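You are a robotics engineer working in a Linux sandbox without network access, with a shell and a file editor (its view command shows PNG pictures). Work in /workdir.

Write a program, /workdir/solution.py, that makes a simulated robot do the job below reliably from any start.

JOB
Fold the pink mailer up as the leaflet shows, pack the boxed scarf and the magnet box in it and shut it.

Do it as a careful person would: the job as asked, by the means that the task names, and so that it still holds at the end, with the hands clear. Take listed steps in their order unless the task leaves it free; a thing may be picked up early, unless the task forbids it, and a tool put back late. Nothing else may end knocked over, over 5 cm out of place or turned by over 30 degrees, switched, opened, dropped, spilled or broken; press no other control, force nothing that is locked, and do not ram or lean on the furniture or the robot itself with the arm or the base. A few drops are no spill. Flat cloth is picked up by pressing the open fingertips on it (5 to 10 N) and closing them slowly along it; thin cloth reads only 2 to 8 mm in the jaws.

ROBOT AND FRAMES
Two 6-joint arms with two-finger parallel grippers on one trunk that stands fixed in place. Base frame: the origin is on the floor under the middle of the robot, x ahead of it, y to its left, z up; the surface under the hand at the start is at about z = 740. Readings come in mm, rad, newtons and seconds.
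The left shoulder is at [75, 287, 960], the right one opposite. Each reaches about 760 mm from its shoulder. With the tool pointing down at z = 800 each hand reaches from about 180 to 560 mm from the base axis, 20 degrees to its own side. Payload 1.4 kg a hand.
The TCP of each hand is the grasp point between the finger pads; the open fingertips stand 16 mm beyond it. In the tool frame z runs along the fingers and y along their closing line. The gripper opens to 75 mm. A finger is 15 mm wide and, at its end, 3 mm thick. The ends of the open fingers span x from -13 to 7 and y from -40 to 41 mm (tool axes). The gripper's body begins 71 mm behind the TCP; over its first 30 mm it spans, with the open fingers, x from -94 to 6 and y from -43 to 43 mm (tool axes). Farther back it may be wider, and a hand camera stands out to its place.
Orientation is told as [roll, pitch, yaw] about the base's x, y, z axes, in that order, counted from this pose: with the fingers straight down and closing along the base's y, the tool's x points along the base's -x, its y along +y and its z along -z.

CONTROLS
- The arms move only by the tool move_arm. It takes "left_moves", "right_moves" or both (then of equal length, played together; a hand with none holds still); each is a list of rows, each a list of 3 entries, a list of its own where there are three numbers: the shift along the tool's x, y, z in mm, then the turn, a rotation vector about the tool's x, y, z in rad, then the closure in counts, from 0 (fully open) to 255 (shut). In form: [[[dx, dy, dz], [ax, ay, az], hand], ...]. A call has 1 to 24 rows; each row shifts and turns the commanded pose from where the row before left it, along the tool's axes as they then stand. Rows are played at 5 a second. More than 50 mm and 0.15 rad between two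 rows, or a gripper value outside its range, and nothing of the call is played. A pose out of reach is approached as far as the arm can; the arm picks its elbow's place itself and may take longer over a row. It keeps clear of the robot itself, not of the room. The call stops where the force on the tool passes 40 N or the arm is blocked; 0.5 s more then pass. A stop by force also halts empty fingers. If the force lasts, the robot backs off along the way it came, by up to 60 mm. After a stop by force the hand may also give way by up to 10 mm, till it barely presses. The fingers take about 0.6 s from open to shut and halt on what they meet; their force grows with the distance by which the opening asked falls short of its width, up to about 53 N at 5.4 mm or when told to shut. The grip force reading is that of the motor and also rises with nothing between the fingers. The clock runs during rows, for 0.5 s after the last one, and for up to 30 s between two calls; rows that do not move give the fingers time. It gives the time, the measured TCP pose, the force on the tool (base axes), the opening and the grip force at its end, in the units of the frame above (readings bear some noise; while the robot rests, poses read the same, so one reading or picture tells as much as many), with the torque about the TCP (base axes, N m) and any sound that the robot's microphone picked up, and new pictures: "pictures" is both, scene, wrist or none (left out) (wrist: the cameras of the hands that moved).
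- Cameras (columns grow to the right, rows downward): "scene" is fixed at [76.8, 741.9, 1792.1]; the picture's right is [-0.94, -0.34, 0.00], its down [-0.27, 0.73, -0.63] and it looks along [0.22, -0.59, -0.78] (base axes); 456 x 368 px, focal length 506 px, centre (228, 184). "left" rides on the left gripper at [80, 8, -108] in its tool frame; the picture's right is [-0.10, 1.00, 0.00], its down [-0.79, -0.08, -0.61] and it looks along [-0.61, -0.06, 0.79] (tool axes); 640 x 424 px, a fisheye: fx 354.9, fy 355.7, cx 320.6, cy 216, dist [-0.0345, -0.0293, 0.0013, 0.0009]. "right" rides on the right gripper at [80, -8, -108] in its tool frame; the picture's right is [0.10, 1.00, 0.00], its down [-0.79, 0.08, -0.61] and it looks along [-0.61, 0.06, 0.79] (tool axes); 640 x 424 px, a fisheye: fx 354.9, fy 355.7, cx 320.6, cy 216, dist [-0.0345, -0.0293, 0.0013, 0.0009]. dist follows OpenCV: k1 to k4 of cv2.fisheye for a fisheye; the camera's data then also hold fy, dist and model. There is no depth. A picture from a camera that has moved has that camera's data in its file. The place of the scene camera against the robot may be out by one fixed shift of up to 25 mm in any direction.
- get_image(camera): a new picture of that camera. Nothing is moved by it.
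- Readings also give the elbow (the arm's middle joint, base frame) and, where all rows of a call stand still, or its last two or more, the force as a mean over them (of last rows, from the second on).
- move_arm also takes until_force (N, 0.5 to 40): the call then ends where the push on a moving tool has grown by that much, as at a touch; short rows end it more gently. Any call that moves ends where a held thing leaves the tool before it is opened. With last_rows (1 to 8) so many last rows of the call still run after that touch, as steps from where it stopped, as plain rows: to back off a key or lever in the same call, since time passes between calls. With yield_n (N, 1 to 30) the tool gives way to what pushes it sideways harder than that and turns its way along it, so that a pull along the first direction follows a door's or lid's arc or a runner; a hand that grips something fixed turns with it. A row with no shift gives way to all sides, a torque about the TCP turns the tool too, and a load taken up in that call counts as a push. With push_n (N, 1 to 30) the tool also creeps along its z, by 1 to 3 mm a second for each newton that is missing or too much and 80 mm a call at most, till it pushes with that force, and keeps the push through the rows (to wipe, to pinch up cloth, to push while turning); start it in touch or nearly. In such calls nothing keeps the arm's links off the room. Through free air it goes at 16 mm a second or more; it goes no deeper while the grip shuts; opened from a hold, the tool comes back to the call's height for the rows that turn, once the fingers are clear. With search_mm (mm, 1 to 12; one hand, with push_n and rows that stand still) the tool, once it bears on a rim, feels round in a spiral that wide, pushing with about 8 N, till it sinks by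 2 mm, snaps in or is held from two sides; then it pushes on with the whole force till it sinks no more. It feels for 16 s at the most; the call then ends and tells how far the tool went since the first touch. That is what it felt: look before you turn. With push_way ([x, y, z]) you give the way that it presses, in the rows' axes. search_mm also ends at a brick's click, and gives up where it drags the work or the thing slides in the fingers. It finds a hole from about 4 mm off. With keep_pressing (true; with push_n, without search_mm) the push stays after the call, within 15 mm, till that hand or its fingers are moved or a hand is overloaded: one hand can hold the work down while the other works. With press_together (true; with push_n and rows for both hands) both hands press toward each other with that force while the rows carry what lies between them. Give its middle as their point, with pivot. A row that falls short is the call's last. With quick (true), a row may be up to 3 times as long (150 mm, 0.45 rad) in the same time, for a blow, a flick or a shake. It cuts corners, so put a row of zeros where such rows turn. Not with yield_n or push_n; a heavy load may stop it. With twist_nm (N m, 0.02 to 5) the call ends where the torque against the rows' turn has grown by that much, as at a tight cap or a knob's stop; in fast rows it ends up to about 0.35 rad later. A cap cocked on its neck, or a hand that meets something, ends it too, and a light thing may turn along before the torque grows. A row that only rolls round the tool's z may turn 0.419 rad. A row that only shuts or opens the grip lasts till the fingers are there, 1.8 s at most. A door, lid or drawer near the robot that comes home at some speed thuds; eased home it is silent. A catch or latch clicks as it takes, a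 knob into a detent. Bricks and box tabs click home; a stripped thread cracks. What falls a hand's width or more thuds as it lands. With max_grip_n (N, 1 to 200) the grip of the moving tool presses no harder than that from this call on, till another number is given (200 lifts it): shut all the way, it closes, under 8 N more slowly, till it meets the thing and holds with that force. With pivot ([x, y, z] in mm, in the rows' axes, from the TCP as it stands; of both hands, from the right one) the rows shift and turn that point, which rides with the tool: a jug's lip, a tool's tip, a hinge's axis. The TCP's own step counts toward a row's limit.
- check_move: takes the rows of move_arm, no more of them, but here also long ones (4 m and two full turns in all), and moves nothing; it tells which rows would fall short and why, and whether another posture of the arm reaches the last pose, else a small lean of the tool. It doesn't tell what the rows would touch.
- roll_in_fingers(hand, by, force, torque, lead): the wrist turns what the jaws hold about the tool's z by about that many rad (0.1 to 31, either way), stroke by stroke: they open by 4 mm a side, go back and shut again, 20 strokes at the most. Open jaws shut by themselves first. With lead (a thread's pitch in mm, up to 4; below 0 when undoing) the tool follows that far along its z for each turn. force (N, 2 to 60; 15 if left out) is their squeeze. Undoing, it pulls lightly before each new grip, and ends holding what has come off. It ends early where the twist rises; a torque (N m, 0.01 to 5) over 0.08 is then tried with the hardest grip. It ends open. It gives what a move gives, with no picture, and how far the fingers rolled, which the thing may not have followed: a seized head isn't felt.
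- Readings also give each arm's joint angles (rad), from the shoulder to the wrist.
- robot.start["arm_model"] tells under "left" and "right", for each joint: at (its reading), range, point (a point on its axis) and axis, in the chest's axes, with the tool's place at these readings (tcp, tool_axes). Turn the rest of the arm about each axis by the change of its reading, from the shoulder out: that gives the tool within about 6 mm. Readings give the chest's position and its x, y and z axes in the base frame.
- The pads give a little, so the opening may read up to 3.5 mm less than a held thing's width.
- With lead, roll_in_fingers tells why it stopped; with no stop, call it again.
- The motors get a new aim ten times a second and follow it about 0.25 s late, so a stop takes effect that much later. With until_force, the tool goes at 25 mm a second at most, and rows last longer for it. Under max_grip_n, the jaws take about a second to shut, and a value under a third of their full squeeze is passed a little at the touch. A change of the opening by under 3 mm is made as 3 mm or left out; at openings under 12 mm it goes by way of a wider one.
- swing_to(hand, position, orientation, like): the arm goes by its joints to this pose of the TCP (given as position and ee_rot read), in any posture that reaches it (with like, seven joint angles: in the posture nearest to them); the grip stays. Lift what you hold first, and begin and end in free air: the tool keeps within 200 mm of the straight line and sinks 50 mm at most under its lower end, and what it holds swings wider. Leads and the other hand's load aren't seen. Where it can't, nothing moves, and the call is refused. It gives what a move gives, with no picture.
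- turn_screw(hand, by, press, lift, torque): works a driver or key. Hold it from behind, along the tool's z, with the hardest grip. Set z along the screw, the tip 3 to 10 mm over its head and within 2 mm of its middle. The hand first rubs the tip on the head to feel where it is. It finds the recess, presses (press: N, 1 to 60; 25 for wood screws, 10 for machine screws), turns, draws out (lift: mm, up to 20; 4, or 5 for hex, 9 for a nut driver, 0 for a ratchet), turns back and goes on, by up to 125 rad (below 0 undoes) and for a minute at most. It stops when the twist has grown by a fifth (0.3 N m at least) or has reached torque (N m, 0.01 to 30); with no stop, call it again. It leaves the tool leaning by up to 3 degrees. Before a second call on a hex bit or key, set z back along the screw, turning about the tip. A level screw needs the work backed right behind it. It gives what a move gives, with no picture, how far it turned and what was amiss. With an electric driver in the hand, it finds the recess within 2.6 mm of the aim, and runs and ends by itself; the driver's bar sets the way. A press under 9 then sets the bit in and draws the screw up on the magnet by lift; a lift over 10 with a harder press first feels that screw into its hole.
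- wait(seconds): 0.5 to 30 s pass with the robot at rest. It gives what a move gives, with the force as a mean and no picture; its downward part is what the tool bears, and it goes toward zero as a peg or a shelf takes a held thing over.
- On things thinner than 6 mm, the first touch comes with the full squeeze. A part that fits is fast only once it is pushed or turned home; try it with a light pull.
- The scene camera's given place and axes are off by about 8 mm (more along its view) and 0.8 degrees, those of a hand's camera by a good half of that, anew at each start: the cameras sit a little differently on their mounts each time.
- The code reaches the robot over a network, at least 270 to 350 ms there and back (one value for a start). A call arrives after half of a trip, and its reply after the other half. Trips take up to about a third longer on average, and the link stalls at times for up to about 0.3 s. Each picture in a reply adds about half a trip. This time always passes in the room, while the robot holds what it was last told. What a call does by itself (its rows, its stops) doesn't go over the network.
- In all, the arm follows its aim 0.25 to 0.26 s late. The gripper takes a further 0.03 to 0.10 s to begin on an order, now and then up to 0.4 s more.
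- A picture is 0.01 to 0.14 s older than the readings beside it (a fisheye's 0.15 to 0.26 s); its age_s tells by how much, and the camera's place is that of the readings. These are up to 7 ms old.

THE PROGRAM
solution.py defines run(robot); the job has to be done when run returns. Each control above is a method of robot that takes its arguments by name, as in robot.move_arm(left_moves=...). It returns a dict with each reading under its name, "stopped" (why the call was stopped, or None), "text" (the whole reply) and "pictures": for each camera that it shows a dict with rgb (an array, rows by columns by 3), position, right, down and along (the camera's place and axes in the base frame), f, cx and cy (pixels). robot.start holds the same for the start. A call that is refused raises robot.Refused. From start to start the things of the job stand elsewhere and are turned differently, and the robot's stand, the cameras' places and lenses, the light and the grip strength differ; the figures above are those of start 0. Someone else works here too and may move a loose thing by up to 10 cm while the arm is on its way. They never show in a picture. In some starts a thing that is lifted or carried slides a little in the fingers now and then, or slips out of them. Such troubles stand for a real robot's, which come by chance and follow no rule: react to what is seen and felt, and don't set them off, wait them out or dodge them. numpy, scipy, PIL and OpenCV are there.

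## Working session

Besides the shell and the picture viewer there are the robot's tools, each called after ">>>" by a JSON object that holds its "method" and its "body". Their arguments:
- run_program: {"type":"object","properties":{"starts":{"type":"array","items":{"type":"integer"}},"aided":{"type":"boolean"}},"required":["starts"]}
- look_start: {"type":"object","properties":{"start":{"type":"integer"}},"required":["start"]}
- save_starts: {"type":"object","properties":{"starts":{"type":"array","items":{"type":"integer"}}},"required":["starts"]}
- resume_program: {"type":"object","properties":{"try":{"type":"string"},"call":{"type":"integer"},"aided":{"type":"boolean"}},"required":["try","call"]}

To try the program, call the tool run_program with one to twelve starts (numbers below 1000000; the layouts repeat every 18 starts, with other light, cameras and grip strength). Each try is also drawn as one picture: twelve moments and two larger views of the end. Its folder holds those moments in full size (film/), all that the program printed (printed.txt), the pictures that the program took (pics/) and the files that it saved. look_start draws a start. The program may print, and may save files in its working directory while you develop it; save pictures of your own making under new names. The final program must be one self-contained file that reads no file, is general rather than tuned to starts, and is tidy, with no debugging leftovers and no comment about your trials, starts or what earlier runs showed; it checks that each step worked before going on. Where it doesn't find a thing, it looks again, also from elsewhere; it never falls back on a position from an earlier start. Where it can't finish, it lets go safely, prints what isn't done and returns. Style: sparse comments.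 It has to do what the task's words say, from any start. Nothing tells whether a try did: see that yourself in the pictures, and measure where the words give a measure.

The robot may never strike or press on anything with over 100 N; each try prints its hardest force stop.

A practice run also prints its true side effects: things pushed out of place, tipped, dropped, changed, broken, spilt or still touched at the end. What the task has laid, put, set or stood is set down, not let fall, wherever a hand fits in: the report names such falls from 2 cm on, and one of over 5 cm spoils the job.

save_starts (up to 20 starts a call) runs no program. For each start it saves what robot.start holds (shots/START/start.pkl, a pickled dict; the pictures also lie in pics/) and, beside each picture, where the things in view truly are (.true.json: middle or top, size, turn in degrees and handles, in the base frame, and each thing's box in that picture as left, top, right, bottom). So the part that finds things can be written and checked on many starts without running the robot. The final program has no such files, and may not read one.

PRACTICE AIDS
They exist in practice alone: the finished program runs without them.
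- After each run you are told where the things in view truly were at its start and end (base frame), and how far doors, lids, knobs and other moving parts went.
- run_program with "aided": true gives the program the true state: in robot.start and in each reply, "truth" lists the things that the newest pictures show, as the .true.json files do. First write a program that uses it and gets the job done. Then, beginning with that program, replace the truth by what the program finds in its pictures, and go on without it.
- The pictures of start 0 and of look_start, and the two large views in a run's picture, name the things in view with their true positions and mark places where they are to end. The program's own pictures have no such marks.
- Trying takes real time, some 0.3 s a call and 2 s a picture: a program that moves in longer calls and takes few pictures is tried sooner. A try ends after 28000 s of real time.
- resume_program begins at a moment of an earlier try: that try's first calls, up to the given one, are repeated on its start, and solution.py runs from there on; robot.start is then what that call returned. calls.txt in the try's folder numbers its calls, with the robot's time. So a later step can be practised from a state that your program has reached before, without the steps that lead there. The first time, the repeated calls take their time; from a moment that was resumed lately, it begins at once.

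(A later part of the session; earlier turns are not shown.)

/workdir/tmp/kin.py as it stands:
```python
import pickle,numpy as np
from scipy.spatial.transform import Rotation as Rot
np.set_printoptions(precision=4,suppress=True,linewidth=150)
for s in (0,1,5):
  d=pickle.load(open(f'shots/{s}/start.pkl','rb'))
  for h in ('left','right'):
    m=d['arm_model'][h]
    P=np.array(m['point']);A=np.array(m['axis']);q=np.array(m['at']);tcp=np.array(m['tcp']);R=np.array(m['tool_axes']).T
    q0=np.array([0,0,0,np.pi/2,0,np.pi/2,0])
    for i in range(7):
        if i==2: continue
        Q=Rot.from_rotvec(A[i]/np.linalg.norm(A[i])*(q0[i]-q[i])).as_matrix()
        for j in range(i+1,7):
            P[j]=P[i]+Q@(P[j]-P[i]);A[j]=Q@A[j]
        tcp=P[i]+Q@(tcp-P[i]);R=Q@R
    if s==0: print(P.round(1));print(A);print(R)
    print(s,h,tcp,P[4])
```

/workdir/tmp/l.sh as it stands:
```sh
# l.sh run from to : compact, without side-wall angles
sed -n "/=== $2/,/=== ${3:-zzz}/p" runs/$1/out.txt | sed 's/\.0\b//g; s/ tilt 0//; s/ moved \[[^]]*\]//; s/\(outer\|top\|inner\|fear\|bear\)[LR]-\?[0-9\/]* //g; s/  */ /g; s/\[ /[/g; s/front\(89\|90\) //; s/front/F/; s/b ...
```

```bash
cd /workdir && W=200 sh tmp/l.sh 043_start29 pack_magnets | cut -c1-170 | head -100
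```

```text
=== pack_magnets call 481 t 945 B89 lid-17
 485 r look 180/200 WRONG tip [-38.1 88.2 83.6] B89 lid-17 M [383,-59] -1 e[380. -46.] -1
 490 r wall held tip [-30.3 86.8 45. ] o 8.8 g 54 F [0.4,1.8,1.3] B89 lid-17 M [380,-59] 1
 495 l look 183/256 WRONG tip [3.1 207.8 120.4] B89 lid-17 M [407,-18] 1 tilt 10 e[372. -17.] 5
 497 l look 100/136 WRONG tip [79.7 150.1 158.5] B89 lid-17 M [408,-17] 1 tilt 10 e[371. -15.] 3
 500 l clamped tip [62.5 110.7 124.4] o 2.4 g 29 F [4.9,-0.5,-0.7] B89 lid-5 M [410,-16] 1 tilt 10
 502 l w tip [30.7 102.1 126.2] o 2.4 g 30 F [0.7,8.4,-5.1] B89 wL77 lid-10 M [403,-3] 5 tilt 12
 506 l look 71/226 NOTFOUND WRONG wL0/40 lid-3/-12 tip [17.2 133.8 167. ] B91 wL40 lid-12 M [411,-5] 1 tilt 12 e[371. -15.] 3
 508 l look 107/152 WRONG wR-6/1 lid-5/-12 tip [59.2 140.3 154.5] B91 wL40 lid-12 M [412,-5] 1 tilt 12 e[369. -11.] 3
 511 l clamped tip [39.8 106. 126.5] o 2 g 28 F [-0.7,0.3,0.2] B91 wL44 lid-7 M [413,-7] 0 tilt 12
 513 l w tip [32.1 92.8 129.1] o 2 g 28 F [-0.6,5.4,-2.3] B91 wL81 lid-9 M [410,-5] 2 tilt 13
 517 l look 93/151 WRONG tip [15.1 128.5 190. ] B91 wL43 lid-12 M [413,-6] 0 tilt 13 e[369. -7.] 2
 519 l look 144/158 WRONG tip [45.2 150.1 103.3] B91 wL43 lid-12 M [414,-7] 0 tilt 13 e[375. -8.] 2
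 523 l creased 100 tip [53.6 67.1 130. ] o 44.9 g 0 F [-3.4,3.1,-1] B91 wL111 lid-17 M [415,-9] -1 tilt 13
 525 l creased 170 tip [63.5 46.4 130.1] o 8.2 g 2 F [-7.2,4.2,-0.4] B91 wL172 lid-12 M [417,-10] -1 tilt 13
 530 l look 168/224 WRONG tip [0.3 191.7 129.2] B90 wL102 lid-17 M [417,-10] -1 tilt 13 e[373. -10.] 3
 533 l look 67/174 NOTFOUND WRONG tip [-38. 81.8 83.7] B90 wL102 lid-17 M [417,-10] -1 tilt 13 e[373. -10.] 3
 538 l wall held tip [-33.1 84.6 44.7] o 0 g 39 F [0.7,-0.8,1.7] B90 wL102 lid-17 M [417,-10] -1 tilt 13
 543 l look 88/200 NOTFOUND WRONG tip [-38. 89.2 83.4] B90 wL102 lid-17 M [417,-11] -1 tilt 13 e[373. -10.] 3
 548 l wall held tip [-32.6 86.6 45.3] o 0 g 42 F [-0.8,1.1,2.9] B90 wL102 lid-17 M [417,-11] -1 tilt 13
 553 l look 66/206 NOTFOUND WRONG tip [-37.4 90.1 81.5] B90 wL102 lid-17 M [417,-11] -1 tilt 13 e[373. -10.] 3
 558 l wall held tip [-33.9 85.6 45.6] o 0 g 42 F [0.7,0.9,3.8] B90 wL102 lid-17 M [417,-11] -1 tilt 13
=== RAISED Trouble('a side wall could not be gripped') ['fold_flaps','steady','take_wall']
Trying to fold the ws and the tuck flap: a side wall could not be gripped
=== WITHDRAW 561 B90 wL102 lid-17 M [417,-11] -1 tilt 13
 570 r gap 2.6 4.6 RESYNC
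 571 r look 196/270 WRONG tip [-24.5 200.7 124.9] B90 wL102 lid-17 M [413,-11] -1 e[414. -3.] -1
 574 l look 114/303 NOTFOUND WRONG tip [-0.3 195.9 118.1] B90 wL102 lid-17 M [413,-11] -1 e[414. -3.] -1
 576 l look 172/308 WRONG tip [-42.7 231. 179.9] B90 wL102 lid-17 M [413,-11] -1 e[458. -16.] -3
 581 r look 137/200 WRONG lid-25/-17 tip [6.9 100.4 86.3] B90 wL102 lid-17 M [413,-11] -1 e[403. -0.] 0
 586 r wall held tip [-32.3 83.6 48.8] o 8.8 g 54 F [-4,-3,3.5] B90 wL102 lid-17 M [413,-12] -1
 591 l look 253/298 WRONG tip [-44.3 205.1 121.2] B90 wL102 lid-17 M [413,-13] -1 tilt 1 e[423. -10.] -1
 594 l look 216/237 WRONG tip [-42.8 87.1 84.4] B90 wL102 lid-17 M [413,-14] -2 tilt 1 e[424. -9.] -1
 599 l wall held tip [-30.6 86.3 46.3] o 8.8 g 54 F [-0.1,-0.8,2.8] B90 wL102 lid-17 M [413,-14] -2 tilt 1
 604 r look 176/254 WRONG tip [25.4 192.2 113.7] B90 wL102 lid-17 M [413,-14] -2 tilt 1 e[400. -8.] -1
 606 r look 140/193 WRONG tip [77.3 146.5 152.6] B90 wL102 lid-17 M [413,-14] -2 tilt 1 e[400. -6.] -0
 609 r clamped tip [60.4 105.2 121. ] o 2.4 g 28 F [-0.4,-0.7,-0.5] B90 wR2 wL102 lid-7 M [413,-14] -2 tilt 1
 611 r w tip [30.7 80.2 125.5] o 2.4 g 28 F [-3.4,-3.1,-1.6] B90 wR78 wL102 lid-8 M [412,-16] -2 tilt 1
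 615 r look 126/172 WRONG tip [18.6 126.1 163.2] B90 wR40 wL102 lid-12 M [412,-16] -2 tilt 1 e[401. -8.] -0
 617 r look 103/135 WRONG tip [66.7 140.5 129.9] B90 wR40 wL102 lid-12 M [412,-16] -2 tilt 1 e[400. -8.] -1
 621 r creased 100 tip [55.4 66.6 128.5] o 46.6 g 0 F [8.5,-2.4,-1.8] B90 wR107 wL101 lid-16 M [414,-13] -1 tilt 1
 623 r creased 170 tip [65.5 49.7 128. ] o 12.2 g 2 F [-6.6,-3.7,0] B90 wR157 wL101 lid-9 M [418,-8] 0 tilt 1
 628 r look 218/286 WRONG tip [-9.8 194.3 116.4] B90 wR92 wL101 lid-14 M [417,-8] 0 tilt 1 e[401. -2.] 1
 630 r look 70/70 WRONG tip [102.5 91.4 226.7] B90 wR92 wL101 lid-14 M [417,-9] 0 tilt 1 e[400. -1.] 1
 632 r tuck held tip [88.1 44.9 193.4] o 2 g 54 F [-8.7,-2.5,-1.5] B90 wR92 wL101 lid-15 M [417,-9] 0 tilt 1
 634 r tuck tip [50.8 40.6 165.9] o 2 g 54 F [0.7,-3.8,2.7] B91 wR92 wL101 lid-11 t88 M [416,-8] 0
 638 r look 150/192 WRONG tip [10. 85.4 207.8] B91 wR92 wL101 lid-11 t46 M [413,-13] -2 e[401. -0.] 1
=== fold_flaps call 643 t 1256 B91 wR92 wL101 lid-11 t46
 646 l look 283/334 WRONG tip [-41.7 103.1 80.5] B91 wR92 wL101 lid-11 t46 M [413,-13] -2 e[429. -12.] -2
 654 l ridge tip [-13.4 89.5 60.5] o 6.5 g 2 F [-1.3,7.3,24.2] B91 wR92 wL101 lid-11 t46 M [413,-13] -2
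 656 r look 146/168 WRONG tip [95.6 33. 239.5] B91 wR92 wL101 lid-11 t46 M [413,-13] -2 e[406. -8.] -0
 659 r fork -3 82 off [2.8 -0.6 3.1] tip [48. -32.6 184.4] o 42.8 g 0 F [6.5,2.4,4.5] B91 wR92 wL101 lid-2 t80 M [413,-14] -2
 663 r fork 44 90 off [-3.7 -0.1 -0.5] tip [-26.4 -32.1 117.3] o 49.3 g 1 F [-2.9,2.5,2.5] B91 wR92 wL101 lid53 t78 M [414,-14] -2
 667 r fork 49 113 off [-1.2 3. -2.5] tip [-14.7 -29. 97.6] o 49.3 g 1 F [-6.4,-2.9,1.8] B90 wR92 wL101 lid60 t104 M [418,-17] 0
 668 l look 182/239 WRONG tip [-12.2 88.3 62.4] B90 wR92 wL101 lid60 t104 M [418,-17] 0 e[433. -16.] -1
 672 r fork 49 113 off [-3.7 2.6 -1.3] tip [-17.1 -29.4 98.9] o 49.3 g 3 F [-2,1.7,3.9] B88 wR92 wL101 lid60 t116 M [437,-19] 7
 673 l look 184/234 WRONG tip [-11.9 87.2 62.1] B88 wR92 wL101 lid60 t116 M [437,-19] 7 e[447. -20.] 5
 677 r fork 49 113 off [-2.9 -0. -0.7] tip [-16.3 -32. 99.5] o 49.3 g 2 F [-5.1,2.5,4] B88 wR92 wL101 lid59 t116 M [449,-20] 12
 678 l look 176/228 WRONG tip [-11.8 86.8 62.2] B88 wR92 wL101 lid59 t116 M [449,-20] 12 e[456. -22.] 10
 682 r fork 49 113 off [-1.6 -1.6 0. ] tip [-15. -33.6 100.2] o 49.3 g 2 F [-10.9,-2.9,3.2] B88 wR92 wL101 lid59 t116 M [458,-21] 16
 687 r fork 58 113 off [-2.3 -0.3 -0.9] tip [-17.2 -32.3 86.9] o 52.7 g 2 F [-0.8,0.3,3.9] B88 wR92 wL101 lid65 t116 M [458,-21] 16
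 692 r fork 69 106 off [3.9 -1. 2.1] tip [-17.8 -33. 82.3] o 50.7 g 4 F [-8.4,-4.7,8.5] B86 wR92 wL101 lid69 t116 M [459,-22] 16
 694 r lowered tip [-44.7 -4.6 66.8] o 64.6 g 1 F [4.3,4.7,-0.5] B86 wR92 wL101 lid83 t96 M [459,-22] 16
 696 r home tip [-47.4 -3.2 53.9] o 64.6 g 0 F [-2.7,-1.2,15.2] B86 wR92 wL101 lid92 t88 M [459,-22] 16
 703 l gap 1 13.9 RESYNC
 706 r look 194/250 WRONG wL106/101 tip [-7.6 228.9 117.6] B91 wR92 wL101 lid91 t88 M [440,6] 17 e[421. 9.] 18
 707 r gap 2.6 6.9 RESYNC
=== shut call 708 t 1386 B91 wR92 wL101 lid91 t88
```

```bash
cd /workdir && ls && wc -l dev/*.py solution.py && cat mk.sh
```

```text
__pycache__
dev
mk.sh
pics
runs
shots
solution.py
start0
tmp
    63 dev/base1.py
    33 dev/cam.py
    54 dev/clear.py
   136 dev/dev.py
    15 dev/ev.py
    47 dev/exp.py
   348 dev/eye.py
     6 dev/film.py
    27 dev/fork.py
    13 dev/hdr.py
     4 dev/ids.py
   869 dev/job.py
    93 dev/kin.py
    55 dev/model.py
     8 dev/off.py
    11 dev/pics.py
    14 dev/rep.py
   296 dev/rig.py
    13 dev/sheet.py
   208 dev/sim.py
    85 dev/track0.py
     9 dev/try.py
    29 dev/var.py
    25 dev/x1.py
     5 dev/x10.py
    15 dev/x11.py
    64 dev/x2.py
    80 dev/x3.py
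    89 dev/x4.py
    65 dev/x5.py
    70 dev/x6.py
    28 dev/x7.py
    47 dev/x8.py
     9 dev/x9.py
  1839 solution.py
  4772 total
cd /workdir/dev; cat kin.py cam.py model.py eye.py rig.py job.py dev.py $1.py > ../solution.py
```

```bash
cd /workdir && cat dev/eye.py
```

```text
NAMES = list(PANELS)
SLOTS = [vec((17.6 * a, 79.3 * b, 1), (38.9 * a, 79.3 * b, 1), (38.9 * a, 83.5 * b, 1), (17.6 * a, 83.5 * b, 1))
         for a in (1, -1) for b in (1, -1)]


def rim_samples(pitch=4.5):
    """Rows of panel, x, y, outward normal, and the panel across a crease (-1 at a cut edge, -2 at a slot)."""
    rows = []
    loops = [(name, vec(*PANELS[name][3]), 1) for name in NAMES] + [('floor', slot, -1) for slot in SLOTS]
    for name, loop, sense in loops:
        ends = np.roll(loop, -1, 0)
        turn = sense * np.sign((loop[:, 0] * ends[:, 1] - loop[:, 1] * ends[:, 0]).sum())
        near = [n for n in NAMES if name == PANELS[n][0] or n == PANELS[name][0]]
        for a, b in zip(loop, ends):
            d = b[:2] - a[:2]
            out, count = unit([d[1], -d[0]]) * turn, max(1, round(np.linalg.norm(d) / pitch))
            for k in range(count):
                p = a[:2] + d * (k + .5) / count
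                across = [NAMES.index(n) for n in near if not a[2] and
                          cv2.pointPolygonTest(np.float32(PANELS[n][3])[:, :2].copy(), tuple(p + out), False) > 0]
                rows.append([NAMES.index(name), *p, *out, across[0] if across else -1 if sense > 0 else -2])
    return np.array(rows)


def half_planes():
    out = np.tile(vec(0, 0, -1), (len(NAMES), 12, 1))
    for k, name in enumerate(NAMES):
        hull = cv2.convexHull(np.float32(PANELS[name][3])[:, :2].copy())[:, 0].astype(float)
        for i, (a, b) in enumerate(zip(hull, np.roll(hull, -1, 0))):
            n = unit([b[1] - a[1], a[0] - b[0]])
            out[k, i] = *n, -n @ a
    return out


def lineage(name):
    return [] if name == 'floor' else [name] + lineage(PANELS[name][0])


RIM, BOUNDS = rim_samples(), half_planes()
OWNER, ACROSS = RIM[:, 0].astype(int), RIM[:, 5].astype(int)
MOVES = np.array([[c in lineage(n) for c in CREASES] for n in NAMES])


def crossings(eye, points, F):
    """For each panel, how far beyond each point (mm) the sight line meets it; nan where it misses."""
    e = np.einsum('kji,kj->ki', F[:, :3, :3], eye - F[:, :3, 3]) - [0, 0, CARD / 2]
    far = np.linalg.norm(points - eye, axis=1)
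    d = ((points - eye) / far[:, None]) @ F[:, :3, :3]
    t = -e[:, None, 2] / (d[..., 2] + 1e-9)
    at = e[:, None, :2] + d[..., :2] * t[..., None]
    inside = (at @ BOUNDS[:, :, :2].transpose(0, 2, 1) + BOUNDS[:, None, :, 2]).max(-1) < 0
    return np.where(inside & (t > 0), t - far, np.nan)


def strip(img, at, normal, steps):
    P = (at[:, None] + normal[:, None] * steps[:, None]).astype('float32')
    return cv2.remap(img, P[..., 0], P[..., 1], cv2.INTER_LINEAR)


class Sight:
    """Fits the camera's place and the crease angles to the mailer's edges in one picture."""

    def __init__(self, view):
        self.view = view
        rgb = cv2.GaussianBlur(view.rgb.astype('float32'), (0, 0), .7)
        dark = (rgb.max(-1) < 80) & (rgb[..., 0] - rgb[..., 1] < 16)
        dark = cv2.morphologyEx(dark.astype('uint8'), cv2.MORPH_OPEN, np.ones((7, 7)))
        dark = cv2.dilate(dark, np.ones((7, 7)))
        dark[:3], dark[-3:], dark[:, :3], dark[:, -3:] = 1, 1, 1, 1
        gain = np.maximum(1, 320 / (rgb[..., 0] + rgb[..., 1] + 30))
        self.layers = np.dstack([(rgb[..., 0] - rgb[..., 1]) * gain, rgb[..., 1], 1 - dark]).astype('float32')

    def outline(self, camera, angles):
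        """The rim samples that should show as edges, their places and what lies behind them."""
        F = np.array(list(fold(dict(zip(CREASES, angles))).values()))
        eye, R = camera[:3, 3], F[OWNER, :3, :3]
        height = np.einsum('ki,ki->k', F[:, :3, 2], eye - F[:, :3, 3]) - CARD / 2
        local = np.c_[RIM[:, 1:3], CARD * (height[OWNER] > 0)]
        P = np.einsum('nij,nj->ni', R, local) + F[OWNER, :3, 3]
        out = np.einsum('nij,nj->ni', R[:, :, :2], RIM[:, 3:5])
        along = np.cross(out, R[:, :, 2])
        ray = P - eye
        far = np.linalg.norm(ray, axis=1)
        side = np.cross(along, ray)
        side *= (np.sign((side * out).sum(1)) / np.linalg.norm(side, axis=1))[:, None]
        keep = (ACROSS < 0) | (height[OWNER] * height[ACROSS] < 0)
        keep &= (abs(height[OWNER]) > .1 * far) & (ray @ camera[:3, 2] > .3 * far)
        i = np.flatnonzero(keep)
        inner = crossings(eye, P[i] - .8 * out[i], F)
        inner[OWNER[i], np.arange(len(i))] = np.nan
        i = i[~(inner < 1).any(0)]
        beyond = crossings(eye, P[i] + 2.5 * side[i], F)
        clear = ~(beyond < -3).any(0)
        bare = np.isnan(beyond).all(0) | (ACROSS[i] == -2)
        faced = (ACROSS[i] == -1) & ((ray[i] * out[i]).sum(1) < -.35 * far[i])
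        i, bare, faced = i[clear], bare[clear], faced[clear]
        return i, local[i], along[i], side[i], bare | faced

    def place(self, camera, angles, i, local):
        F = np.array(list(fold(dict(zip(CREASES, angles))).values()))
        P = np.einsum('nij,nj->ni', F[OWNER[i], :3, :3], local) + F[OWNER[i], :3, 3]
        return F, P, self.view.project(apply(inv(camera), P))

    def match(self, camera, angles, reach):
        i, local, along, side, pink = self.outline(camera, angles)
        _, P, at = self.place(camera, angles, i, local)
        t, s = (self.view.project(apply(inv(camera), P + d)) - at for d in (along, side))
        n = np.c_[-t[:, 1], t[:, 0]] / (np.linalg.norm(t, axis=1)[:, None] + 1e-9)
        n *= np.sign((n * s).sum(1))[:, None]
        steps = np.arange(-reach - 1, reach + 1.01, .5)
        g = strip(self.layers, at, n, steps)
        drop = g[:, :-4] - g[:, 4:]
        edge = np.where(pink[:, None], drop[..., 0] / 14, np.hypot(drop[..., 0], drop[..., 1]) / 9)
        edge *= (g[:, 2:-2, 2] > .9) & (g[:, :-4, 0] > 12)
        k = np.clip((np.sqrt(np.maximum(edge, 0)) * (1 - .4 * (steps[2:-2] / reach) ** 2)).argmax(1), 1, edge.shape[1] - 2)
        lo, mid, hi = (edge[np.arange(len(i)), k + d] for d in (-1, 0, 1))
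        off = steps[2:-2][k] + .5 * np.clip((hi - lo) / (2 * (2 * mid - hi - lo) + 1e-6), -.5, .5)
        shown = g[:, len(steps) // 2, 2] > .9
        return i, local, n, at + n * off[:, None], off, (mid > 1) * np.where(pink, 1, .5), shown * np.where(pink, 1, .5)

    def fit(self, camera, angles, loose, spread, reaches, guess=None):
        """loose: how far the camera may be out (mm); spread: how far each angle may be from its guess (degrees)."""
        first, guess = camera, angles if guess is None else guess
        sigma = np.r_[[loose * .004] * 3, [loose] * 3, spread]
        for reach in reaches:
            i, local, n, found, _, weight, _ = self.match(camera, angles, reach)
            for _ in range(3):
                F, P, at = self.place(camera, angles, i, local)
                r = ((at - found) * n).sum(1)
                grad = np.stack([((self.view.project(apply(inv(camera), P + d)) - at) * n).sum(1)
                                 for d in np.eye(3) * .1], 1) * 10
                axes = np.array([F[k + 1, :3, :3] @ [*PANELS[c][2], 0] for k, c in enumerate(CREASES)])
                hinges = np.array([apply(F[k + 1], [*PANELS[c][1], CARD / 2]) for k, c in enumerate(CREASES)])
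                bend = np.cross(P, grad) @ axes.T - grad @ np.cross(axes, hinges).T
                J = np.c_[-np.cross(P - camera[:3, 3], grad), -grad, np.radians(bend) * MOVES[OWNER[i]]]
                w = weight / (1 + (r / (reach / 5)) ** 2) / (reach / 2) ** 2
                error = np.r_[rv(camera[:3, :3] @ first[:3, :3].T), camera[:3, 3] - first[:3, 3], angles - guess]
                H = J.T @ (J * w[:, None]) + np.diag(sigma ** -2)
                x = np.linalg.solve(H, -J.T @ (r * w) - error / sigma ** 2)
                camera, angles = frame(rm(x[:3]) @ camera[:3, :3], camera[:3, 3] + x[3:6]), angles + x[6:]
        i, _, _, _, off, weight, shown = self.match(camera, angles, 3)
        hits = weight * (abs(off) < 1.3)
        return dict(camera=camera, angles=angles, doubt=np.sqrt(np.diag(np.linalg.inv(H)))[6:],
                    hits=np.bincount(OWNER[i], hits, len(NAMES)), shown=np.bincount(OWNER[i], shown, len(NAMES)))

    def score(self, camera, angles, near=2.5):
        *_, off, weight, shown = self.match(camera, angles, 5)
        return 1.6 * weight @ (1 - (off / near) ** 2 / 2).clip(0) - .6 * shown.sum()

    def read(self, camera, guess, loose, spread):
        """Fit the mailer, trying each uncertain crease over its whole range."""
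        fit = self.fit(camera, guess, loose, spread.clip(0, 8), (30, 20, 12, 8, 5))
        camera, angles = fit['camera'], fit['angles']
        for k in np.flatnonzero(spread > 5):
            trials = np.tile(angles, (1 + round(spread[k] * 1.6), 1))
            trials[1:, k] = guess[k] + spread[k] * np.linspace(-2.4, 2.4, len(trials) - 1)
            angles = max(trials, key=lambda a: self.score(camera, a) - ((a[k] - guess[k]) / spread[k]) ** 2)
        fit = self.fit(camera, angles, loose, spread, (8, 5, 3, 3), guess)
        return {**fit, 'score': self.score(fit['camera'], fit['angles'], 1.5)}


def nominal_lens(s):
    along = unit([-.6088, -.0596 * s, .7911])
    right = unit([-.0975 * s, .9952, 0])
    right = unit(right - along * (right @ along))
    return frame(np.c_[right, np.cross(along, right), along], [80, 7.8 * s + 1, -107.5])


def finger_outline(opening):
    corners = vec((9.1, 21.6, -58), (9.1, 21.4, -52), (9.1, 6, -15.2), (9.1, 1.44, 10.75), (9.1, -.9, 10.75),
                  (-2.9, -.9, 10.75), (-32.8, .15, -25))
    rows = []
    for s in (1, -1):
        V = (corners + [0, opening / 2, 0]) * [1, s, 1]
        for a, b, n in zip(V, V[1:], (3, 14, 10, 1, 4, 14) if opening > 30 else (3, 14, 10, 1)):
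            rows += [np.r_[a + (b - a) * (k + 1) / (n + 1), unit(b - a) * s] for k in range(n)]
    return np.array(rows)


def find_lens(s, shots):
    """The camera's place on the gripper, from the fingers' outline in (picture, opening) pairs."""
    base = nominal_lens(s)

    def lens(x):
        return frame(rm(x[:3] * .002) @ base[:3, :3], base[:3, 3] + x[3:])

    def shown(view, rows, x):
        at = view.project(apply(inv(lens(x)), rows[:, :3]))
        t = view.project(apply(inv(lens(x)), rows[:, :3] + rows[:, 3:])) - at
        n = np.c_[-t[:, 1], t[:, 0]] / np.linalg.norm(t, axis=1)[:, None]
        return at + n * .55, n

    def misfit(x, matches):
        return np.concatenate([((shown(view, rows, x)[0] - found) * n).sum(1) * good
                               for view, rows, found, n, good in matches] + [x * .25])

    x = np.zeros(6)
    for reach in (26, 14, 8, 5, 3):
        matches, steps = [], np.arange(-reach, reach + .01, .25)
        for view, opening in shots:
            rows = finger_outline(opening)
            at, n = shown(view, rows, x)
            g = strip(cv2.GaussianBlur(view.rgb.astype('float32'), (0, 0), .7), at, n, steps)
            rise = g[:, 6:] - g[:, :-6]
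            edge = np.linalg.norm(rise, axis=-1) * (rise.sum(-1) > 0)
            matches.append((view, rows, at + n * steps[3:-3][edge.argmax(1)][:, None], n, edge.max(1) > 20))
        x = least_squares(misfit, x, loss='soft_l1', f_scale=reach / 8, args=(matches,)).x
    return lens(x)


def hull_mask(view, lens, solids):
    """1 where these convex solids, each given by its corners in the tool's frame, show in the hand's camera."""
    mask = np.zeros(view.rgb.shape[:2], 'uint8')
    for V in solids:
        at = view.project(apply(inv(lens), (V[:, None] + V).reshape(-1, 3) / 2))
        cv2.fillConvexPoly(mask, cv2.convexHull(at.round().astype('int32')), 1)
    return cv2.dilate(mask, np.ones((5, 5)))


def gripper_mask(view, lens, opening):
    finger = vec((9.5, -1, 13), (9.5, 2, 13), (-4, -1, 13), (-4, 2, 13), (9.5, -1, -20), (9.5, 7, -20), (-38, -1, -20),
                 (-38, 7, -20), (9.5, -1, -58), (9.5, 22, -52), (-97, -1, -50), (-97, 22, -50))
    body = vec(*[(x, y, z) for x in (-95, 8) for y in (-47, 47) for z in (-62, -85)])
    fingers = [(half + [0, opening / 2, 0]) * [1, s, 1] for s in (1, -1) for half in (finger[:8], finger[4:])]
    return hull_mask(view, lens, [body, *fingers])


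def is_pink(rgb):
    r, g, b = np.moveaxis(np.asarray(rgb, 'float32'), -1, 0)
    reddish = (r - g > np.minimum(.12 * g + 3, 11 + (255 - r) / 2)) & (r > 70) & (r + 3 > b)
    return reddish & ((r * b > 1.1 * g * g) | (b >= g - (r - 240).clip(0)))


def spot(view, camera, hidden, size, around, reach):
    """The place of a box's top face within reach of a point at its height, and how well each of its edges shows."""
    layers = np.dstack([cv2.GaussianBlur(view.rgb.astype('float32'), (0, 0), .8), 1 - hidden]).astype('float32')
    to_camera, pitch = inv(camera), 2.0

    def sample(P):
        at = view.project(apply(to_camera, P)).astype('float32')
        return cv2.remap(layers, at[..., 0], at[..., 1], cv2.INTER_LINEAR)

    def step(inside, outside):
        rise = ((inside - outside)[..., :3] / (inside[..., :3] + 30)).max(-1)
        known = np.minimum(inside[..., 3], outside[..., 3]) > .9
        return np.float32(known * (np.clip(rise / .08, 0, 1) - is_pink(inside[..., :3]) - .5))

    half = [round(s / 2 / pitch) for s in size[:2]]
    n = int(reach / pitch) + half[0]
    grid, best = np.mgrid[-n:n + 1, -n:n + 1, :1][..., 0].transpose(1, 2, 0) * pitch, (-9,)
    for yaw in range(0, 180, 6):
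        P = grid @ rz(yaw).T + around
        plan, sides = sample(P), []
        for axis in (0, 1):
            window = (2 * half[1] - 2, 1) if axis == 0 else (1, 2 * half[0] - 2)
            for s in (1, -1):
                edge = step(np.roll(plan, 2 * s, axis), np.roll(plan, -2 * s, axis))
                sides.append(np.roll(cv2.blur(edge, window), -s * half[axis], axis))
        score = cv2.blur(np.mean(sides, 0) + np.min(sides, 0), (3, 3)) - 9 * (np.linalg.norm(grid, axis=-1) > reach)
        k = np.unravel_index(score.argmax(), score.shape)
        best = max(best, (score[k], yaw, *P[k]))
    t = np.linspace(-.9, .9, 14)
    rim = np.array([np.r_[a * size[0] / 2, b * size[1] / 2, 0, normal] for s in (1, -1) for u in t
                    for a, b, normal in ((s, u, (s, 0, 0)), (u, s, (0, s, 0)))])

    def place(x):
        return frame(rz(x[0]), x[1:])

    def profile(x, steps):
        return sample(apply(place(x), rim[:, None, :3] + rim[:, None, 3:] * steps[:, None]))

    def misfit(x, found, weight):
        d = (found - camera[:3, 3]) @ place(x)[:3, :3]
        eye = apply(inv(place(x)), camera[:3, 3])
        off = ((eye - d * eye[2] / d[:, 2:] - rim[:, :3]) * rim[:, 3:]).sum(1)
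        return np.r_[off * weight, (x[3] - around[2]) / 4]

    x = vec(*best[1:])
    for width in (7, 4, 3):
        steps = np.arange(-width - 1, width + 1.1, .5)
        g = profile(x, steps)
        rise = ((g[:, :-4] - g[:, 4:])[..., :3] / (g[:, :-4, :3] + 30)).max(-1)
        rise *= np.minimum(g[:, :-4, 3], g[:, 4:, 3]) > .9
        found = apply(place(x), rim[:, :3] + rim[:, 3:] * steps[2:-2][rise.argmax(1), None])
        x = least_squares(misfit, x, loss='cauchy', f_scale=width / 4, args=(found, rise.max(1) > .03)).x
    sides = step(*profile(x, vec(-2.5, 2.5)).transpose(1, 0, 2)).reshape(2, -1, 2).mean(1)
    return place(x), np.sort(sides.ravel())


def silhouette(angles):
    """Points round each panel of the mailer at these crease angles."""
    F = fold(angles)
    loops = [np.array(PANELS[n][3])[:, :2] for n in NAMES]
    loops = [np.c_[np.stack([a, (a + np.roll(a, -1, 0)) / 2], 1).reshape(-1, 2), np.full(2 * len(a), CARD / 2)] for a in loops]
    return np.vstack([apply(F[n], a) for n, a in zip(NAMES, loops)]), np.cumsum([len(a) for a in loops])[:-1]


class Shade:
    """Compares the mailer's silhouette with the pink in a picture, taken from this place in the mailer's frame."""

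    def __init__(self, view, camera, hidden=0):
        self.view, self.camera, self.shrink = view, camera, 2 if view.dist is None else 4
        pink, dark = is_pink(view.rgb), view.rgb.max(-1) < 75
        vote = np.float32((1 - hidden) * np.where(pink, 1, np.where(dark, 0, -1)))
        self.vote = cv2.resize(vote, None, fx=1 / self.shrink, fy=1 / self.shrink, interpolation=cv2.INTER_AREA)
        self.total = float(self.vote.clip(0).sum()) + 200

    def share(self, move, shape):
        at = (self.view.project(apply(inv(self.camera) @ move, shape[0])) + .5) / self.shrink - .5
        mask = np.zeros(self.vote.shape, 'uint8')
        for loop in np.split((at.clip(-999, 999) * 8).astype('int32'), shape[1]):
            cv2.fillPoly(mask, [loop], 1, shift=3)
        return float(self.vote[mask > 0].sum()) / self.total


def seek(shades, angles, reach, turns):
    """The move of the mailer on the table that suits these pictures best, and the share of their pink it explains."""
    shape = silhouette(angles)

    def move(x):
        return frame(rz(x[2]), [x[0], x[1], 0])

    def score(x):
        return np.mean([shade.share(move(x), shape) for shade in shades])

    def climb(x):
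        for size in (12, 12, 12, 6, 6, 6, 3, 3, 3, 1.5, 1.5):
            x = max(x + size * np.r_[np.zeros((1, 3)), np.diag([1, 1, .4]), -np.diag([1, 1, .4])], key=score)
        return x

    shifts = np.linspace(-reach, reach, 1 + 2 * round(reach / 30))
    coarse = sorted((vec(x, y, turn) for x in shifts for y in shifts for turn in turns), key=score)
    x = max(map(climb, coarse[-4:]), key=score)
    return move(x), score(x)


def perceive(view, hidden, camera, guess, loose, spread):
    """The best reading of a picture: from the expected place or, if that suits badly, from the silhouette's."""
    sight = Sight(view)
    fit = sight.read(camera, guess, loose, spread)
    if loose > 10 or fit['hits'].sum() < .7 * fit['shown'].sum():
        move, _ = seek([Shade(view, camera, hidden)], dict(zip(CREASES, guess)), 60, (-24, -12, 0, 12, 24))
        other = sight.read(inv(move) @ camera, guess, 8, spread)
        if other['score'] > fit['score'] + 4 + np.linalg.norm(move[:2, 3]) / loose:
            return other
    return fit
```

```bash
cd /workdir && cat dev/rig.py
```

```text
TIP = vec(3, 0, 14.5)
UP = vec(0, 0, 1)
STIFFNESS = vec(300, 300, 300, 33, 20, 13) * 1000
TRUNK = vec(-60, -430, 835), vec(175, 430, 890)
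MIRROR = np.diag([1.0, -1.0, 1.0, 1.0])
WANDER = np.array([dict(front=2, back=2, tuck=3, fear=2.5, bear=2.5, wing=4).get(c.rstrip('LR'), 1) for c in CREASES])


class Trouble(Exception):
    pass


def cs(deg):
    return math.cos(math.radians(deg)), math.sin(math.radians(deg))


def tool(point, z, x, at=TIP):
    z = unit(z)
    x = unit(x - z * (z @ x))
    R = np.c_[x, np.cross(z, x), z]
    return frame(R, np.asarray(point, float) - R @ at)


def pose(point, ahead, inward, camera, at=TIP):
    """The tool with its point `at` here, the fingers tipped ahead and inward, the camera on this bearing."""
    z = vec(math.tan(math.radians(ahead)), -math.tan(math.radians(inward)), -1)
    return tool(point, z, vec(*cs(camera), 0), at)


def shifted(T, by):
    return frame(T[:3, :3], T[:3, 3] + by)


def between(A, B, step, turn=0.12):
    w, d = rv(A[:3, :3].T @ B[:3, :3]), B[:3, 3] - A[:3, 3]
    n = max(1, math.ceil(np.linalg.norm(d) / step), math.ceil(np.linalg.norm(w) / turn))
    return [frame(A[:3, :3] @ rm(w * k / n), A[:3, 3] + d * k / n) for k in range(1, n + 1)]


def closure(opening):
    return int(round(255 * (1 - min(max(opening, 0), 75) / 75)))


class Arm:
    """Poses are in the mailer's frame, mirrored for the right arm so that +y is the arm's own side."""

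    def __init__(self, rig, name):
        self.rig, self.name, self.s = rig, name, SIDE[name]
        self.offset = np.zeros(6)
        self.sag = np.zeros(6)
        self.brace = np.zeros(3)
        self.holding = 0
        self.lens = nominal_lens(self.s)
        self.load = []
        self.seen = self.latched = False
        self.aim = self.read()
        self.grip = closure(self.opening)

    @property
    def opening(self):
        return self.rig.last[self.name + '_opening']

    @property
    def other(self):
        return self.rig.right if self.s > 0 else self.rig.left

    def crease(self, name):
        return name if name in PANELS else part(name, self.s)

    def angle(self, name):
        return self.rig.angles[self.crease(name)]

    def expect(self, **creases):
        """Note where a move should have left these creases: an angle and its spread for each."""
        for name, (angle, spread) in creases.items():
            self.rig.angles[self.crease(name)], self.rig.spread[self.crease(name)] = angle, spread

    def own(self, T):
        return T if self.s > 0 else MIRROR @ T @ MIRROR

    def read(self):
        last = self.rig.last
        return frame(Rot.from_euler('xyz', last[self.name + '_ee_rot']).as_matrix() @ R0, last[self.name + '_position'])

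    def q(self):
        return joints(self.name, self.read())[0]

    def in_base(self):
        return links(self.name, self.q() + self.offset)[-1]

    def pose(self):
        return self.own(inv(self.rig.mailer) @ self.in_base())

    def tip(self, at=TIP):
        return apply(self.pose(), at)

    def solve(self, T):
        return joints(self.name, self.rig.mailer @ self.own(T))[0] - self.offset

    def slack(self, T):
        U = self.rig.mailer @ self.own(T)
        V = links(self.name, self.solve(T))[-1]
        camera = apply(V, [80, 8 * self.s, -117])
        gap = np.linalg.norm(camera - np.clip(camera, *TRUNK)) - 40
        return min(joints(self.name, U)[1], joints(self.name, V)[1], gap / 150)

    def within_reach(self, T):
        """T itself, or T leaned a little about the fingertip where the arm would pass a limit or meet the trunk."""
        tip = apply(T, TIP)

        def lean(w):
            return frame(rm(w), tip - rm(w) @ tip) @ T
        for _ in range(40):
            slack = self.slack(T)
            if slack > 0.015:
                return T
            T = lean(0.018 * unit([self.slack(lean(w)) - slack + 1e-9 for w in np.eye(3) * .004]))
        raise Trouble(f'the {self.name} arm does not reach {tip.round()}')

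    def route(self, poses, step):
        out, A, self.brace = [], self.aim, np.zeros(3)
        for T in map(self.within_reach, poses):
            q = np.clip(self.solve(T) + self.sag, LIMITS[:, 0] + .01, LIMITS[:, 1] - .01)
            B = links(self.name, q)[-1]
            leg = between(A, B, step)
            if min(joints(self.name, U)[1] for U in leg) < 0:
                q0, leg = joints(self.name, A)[0], [A]
                for t in np.linspace(0, 1, 2 + int(abs(q - q0).max() / .08))[1:]:
                    leg += between(leg[-1], links(self.name, q0 + t * (q - q0))[-1], step)
                leg = leg[1:]
            out.append(leg)
            A = B
        return out

    def go(self, *poses, **how):
        return self.rig.go({self: poses}, **how)

    def settle(self, T, tries=2, near=1.2, **how):
        """Come to rest at a pose, making up for sag and friction."""
        T = self.within_reach(T)
        self.go(T, still=2, **how)
        for _ in range(tries):
            if np.linalg.norm(self.tip() - apply(T, TIP)) < near:
                break
            self.sag = np.clip(self.sag + 0.9 * (self.solve(T) - self.q()), -.06, .06)
            self.go(T, still=2)

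    def set_grip(self, opening, rows=2, **how):
        self.grip = closure(opening)
        return self.rig.play({self: [(self.aim, self.grip)] * rows}, **how)

    def press(self, force, by=(0, 0, 0), rows=6, **how):
        """Push on what lies below with this force while sliding by so much, braced against the joints' give."""
        q = self.q()
        J = np.array([apply(links(self.name, q + d)[-1] - links(self.name, q)[-1], TIP) for d in np.eye(6) * .001]) * 1000
        before, self.brace = self.brace, J[:, 2] / STIFFNESS @ J * [-.7, -.7, 0] * max(force - 5, 0)
        by = self.rig.mailer[:3, :3] @ (vec(1, self.s, 1) * by) + self.brace - before
        done = self.rig.press({self: by}, force, rows, **how)
        self.holding = force if done and 'keep_pressing' in how else 0
        return done

    def level(self, by):
        """Pressing lets the robot's own aim creep down; take its height from the readings again."""
        self.aim = shifted(self.aim, UP * (self.read()[2, 3] + by - self.aim[2, 3]))

    def resync(self):
        """At rest in free air the hand is where it was told, unless a stop has reset the robot's own aim."""
        gap = inv(self.aim) @ self.read()
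        self.rig.gap(self, gap)
        if np.linalg.norm(rv(gap[:3, :3])) > .045 or np.linalg.norm(gap[:3, 3]) > 10:
            self.aim, self.sag = self.read(), np.zeros(6)

    def rise(self, by):
        self.sag, start = np.zeros(6), self.read()[2, 3]
        for _ in range(4):
            path, self.brace = between(self.aim, shifted(self.aim, UP * by - self.brace), 12), np.zeros(3)
            self.rig.play({self: [(T, self.grip) for T in path + path[-1:]]})
            if self.read()[2, 3] > start + 5:
                break
        self.level(1)


class Rig:
    def __init__(self, robot):
        self.robot, self.last = robot, robot.start
        self.mailer = np.eye(4)
        self.angles = dict.fromkeys(CREASES, 0.0)
        self.spread = dict.fromkeys(CREASES, 1.0)
        self.left, self.right = Arm(self, 'left'), Arm(self, 'right')
        self.arms = (self.left, self.right)
        self.heard = ''
        self.drift = 2

    def go(self, targets, step=30, opening=None, still=0, **how):
        """Take each arm through its poses; opening is one number or one for each pose."""
        legs = {arm: arm.route(poses, step) for arm, poses in targets.items()}
        paths = {}
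        for arm, route in legs.items():
            grips = [arm.grip] * len(route) if opening is None else \
                [closure(o) for o in np.broadcast_to(opening, len(route))]
            paths[arm], before = [], arm.grip
            for leg, grip in zip(route, grips):
                paths[arm] += [(T, round(before + (grip - before) * (k + 1) / len(leg))) for k, T in enumerate(leg)]
                before = grip
        n = max(map(len, paths.values())) + still
        return self.play({arm: p + p[-1:] * (n - len(p)) for arm, p in paths.items()}, **how)

    def press(self, shifts, force, rows, **how):
        self.drift = 12
        way = sum(arm.in_base()[:3, :3].T @ -UP for arm in shifts) / len(shifts)
        paths = {arm: [(shifted(arm.aim, by * (k + 1) / rows), arm.grip) for k in range(rows)]
                 for arm, by in shifts.items()}
        return self.play(paths, push_n=force, push_way=unit(way).tolist(), **how)

    def play(self, paths, **how):
        """Send the rows; False if the robot cut them short."""
        n, first = len(next(iter(paths.values()))), 0
        while first < n:
            rows = {}
            for arm, path in paths.items():
                rows[arm.name + '_moves'] = moves = []
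                for T, grip in path[first:first + 24]:
                    T = between(arm.aim, T, 48, .145)[0]
                    d = inv(arm.aim) @ T
                    moves.append([d[:3, 3].tolist(), rv(d[:3, :3]).tolist(), int(grip)])
                    arm.aim, arm.grip = T, grip
            self.last = self.robot.move_arm(**rows, pictures='none', **how)
            text = self.last['text']
            self.heard += ' '.join(line for line in text.split('\n') if line.startswith(('heard', 'sound')))
            short = bool(self.last['stopped']) or 'out of reach' in text or 'would meet' in text
            for arm in paths:
                arm.holding = 0
                if short:
                    arm.aim, arm.brace = arm.read(), np.zeros(3)
                elif 'push_n' in how:
                    arm.level(-how['push_n'] / 3)
            slipped = re.search(r'stopped in row (\d+).*left the tool', text)
            for arm in self.arms:
                if arm.holding and self.last['stopped']:
                    force, arm.aim, arm.brace = arm.holding, arm.read(), np.zeros(3)
                    arm.press(force / 2, rows=3)
                    arm.press(force, rows=4, keep_pressing=True)
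            if short and not slipped:
                return False
            first += int(slipped[1]) if slipped else 24
        return True

    def picture(self, arm):
        return View(self.robot.get_image(camera=arm.name)['pictures'][arm.name])

    def look(self, arm, *mishaps):
        """Bring the mailer's place and folds up to date; mishaps are other angles that the creases may stand at."""
        view, spread = self.picture(arm), vec(*self.spread.values())
        view.rgb = view.rgb * (1 - hull_mask(view, arm.lens, arm.load))[..., None]
        spread = np.minimum(np.hypot(spread, WANDER), np.maximum(spread, 4 * WANDER))
        camera, hidden = inv(self.mailer) @ arm.in_base() @ arm.lens, gripper_mask(view, arm.lens, arm.opening)
        guesses = [{**self.angles, **{arm.crease(c): angle for c, angle in m.items()}} for m in ({}, *mishaps)]
        loose = max(self.drift, 5 if arm.seen else 15)
        fit, self.angles = max(((perceive(view, hidden, camera, vec(*guess.values()), loose, spread), guess)
                                for guess in guesses), key=lambda pair: pair[0]['score'])
        found = fit['hits'].sum() > max(25, .45 * fit['shown'].sum())
        if found:
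            self.fuse(arm, fit['camera'] @ inv(arm.lens))
            self.angles, spread = dict(zip(CREASES, fit['angles'])), np.minimum(spread, 2 * fit['doubt'])
        self.spread, self.fit = dict(zip(CREASES, spread)), fit
        return found

    def see(self, arm, *mishaps):
        if not self.look(arm, *mishaps):
            raise Trouble('the mailer is not where it was')

    def locate(self):
        """Find the mailer anywhere near its last place, by its silhouette in all three cameras."""
        views = [View(self.robot.get_image(camera=c)['pictures'][c]) for c in ('scene', 'left', 'right')]
        move, _ = seek([Shade(view, inv(self.mailer) @ view.pose) for view in views], self.angles, 210, (-24, 0, 24))
        self.mailer = self.mailer @ move

    def fuse(self, arm, hand):
        """Share what a picture told of the hand's place between the mailer's place and the arm's offsets."""
        M, q = self.mailer, arm.q()
        if arm.seen:
            self.drift = max(self.drift, np.linalg.norm((M @ hand - arm.in_base())[:2, 3]) - 6)
        loose = np.radians(vec(.3, .5, .5, .9, .9, .9) if arm.seen else vec(2, 2, 2, 3, 3, 3))

        def place(x):
            return M @ frame(rz(x[2]), [x[0], x[1], 0])

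        def misfit(x):
            offset = joints(arm.name, place(x) @ hand)[0] - q
            return np.r_[(offset - arm.offset) / loose, offset / .08, x / (self.drift * vec(1, 1, .35))]

        self.mailer = place(least_squares(misfit, np.zeros(3), diff_step=None).x)
        arm.offset = joints(arm.name, self.mailer @ hand)[0] - q
        arm.seen, self.drift = True, 3
```

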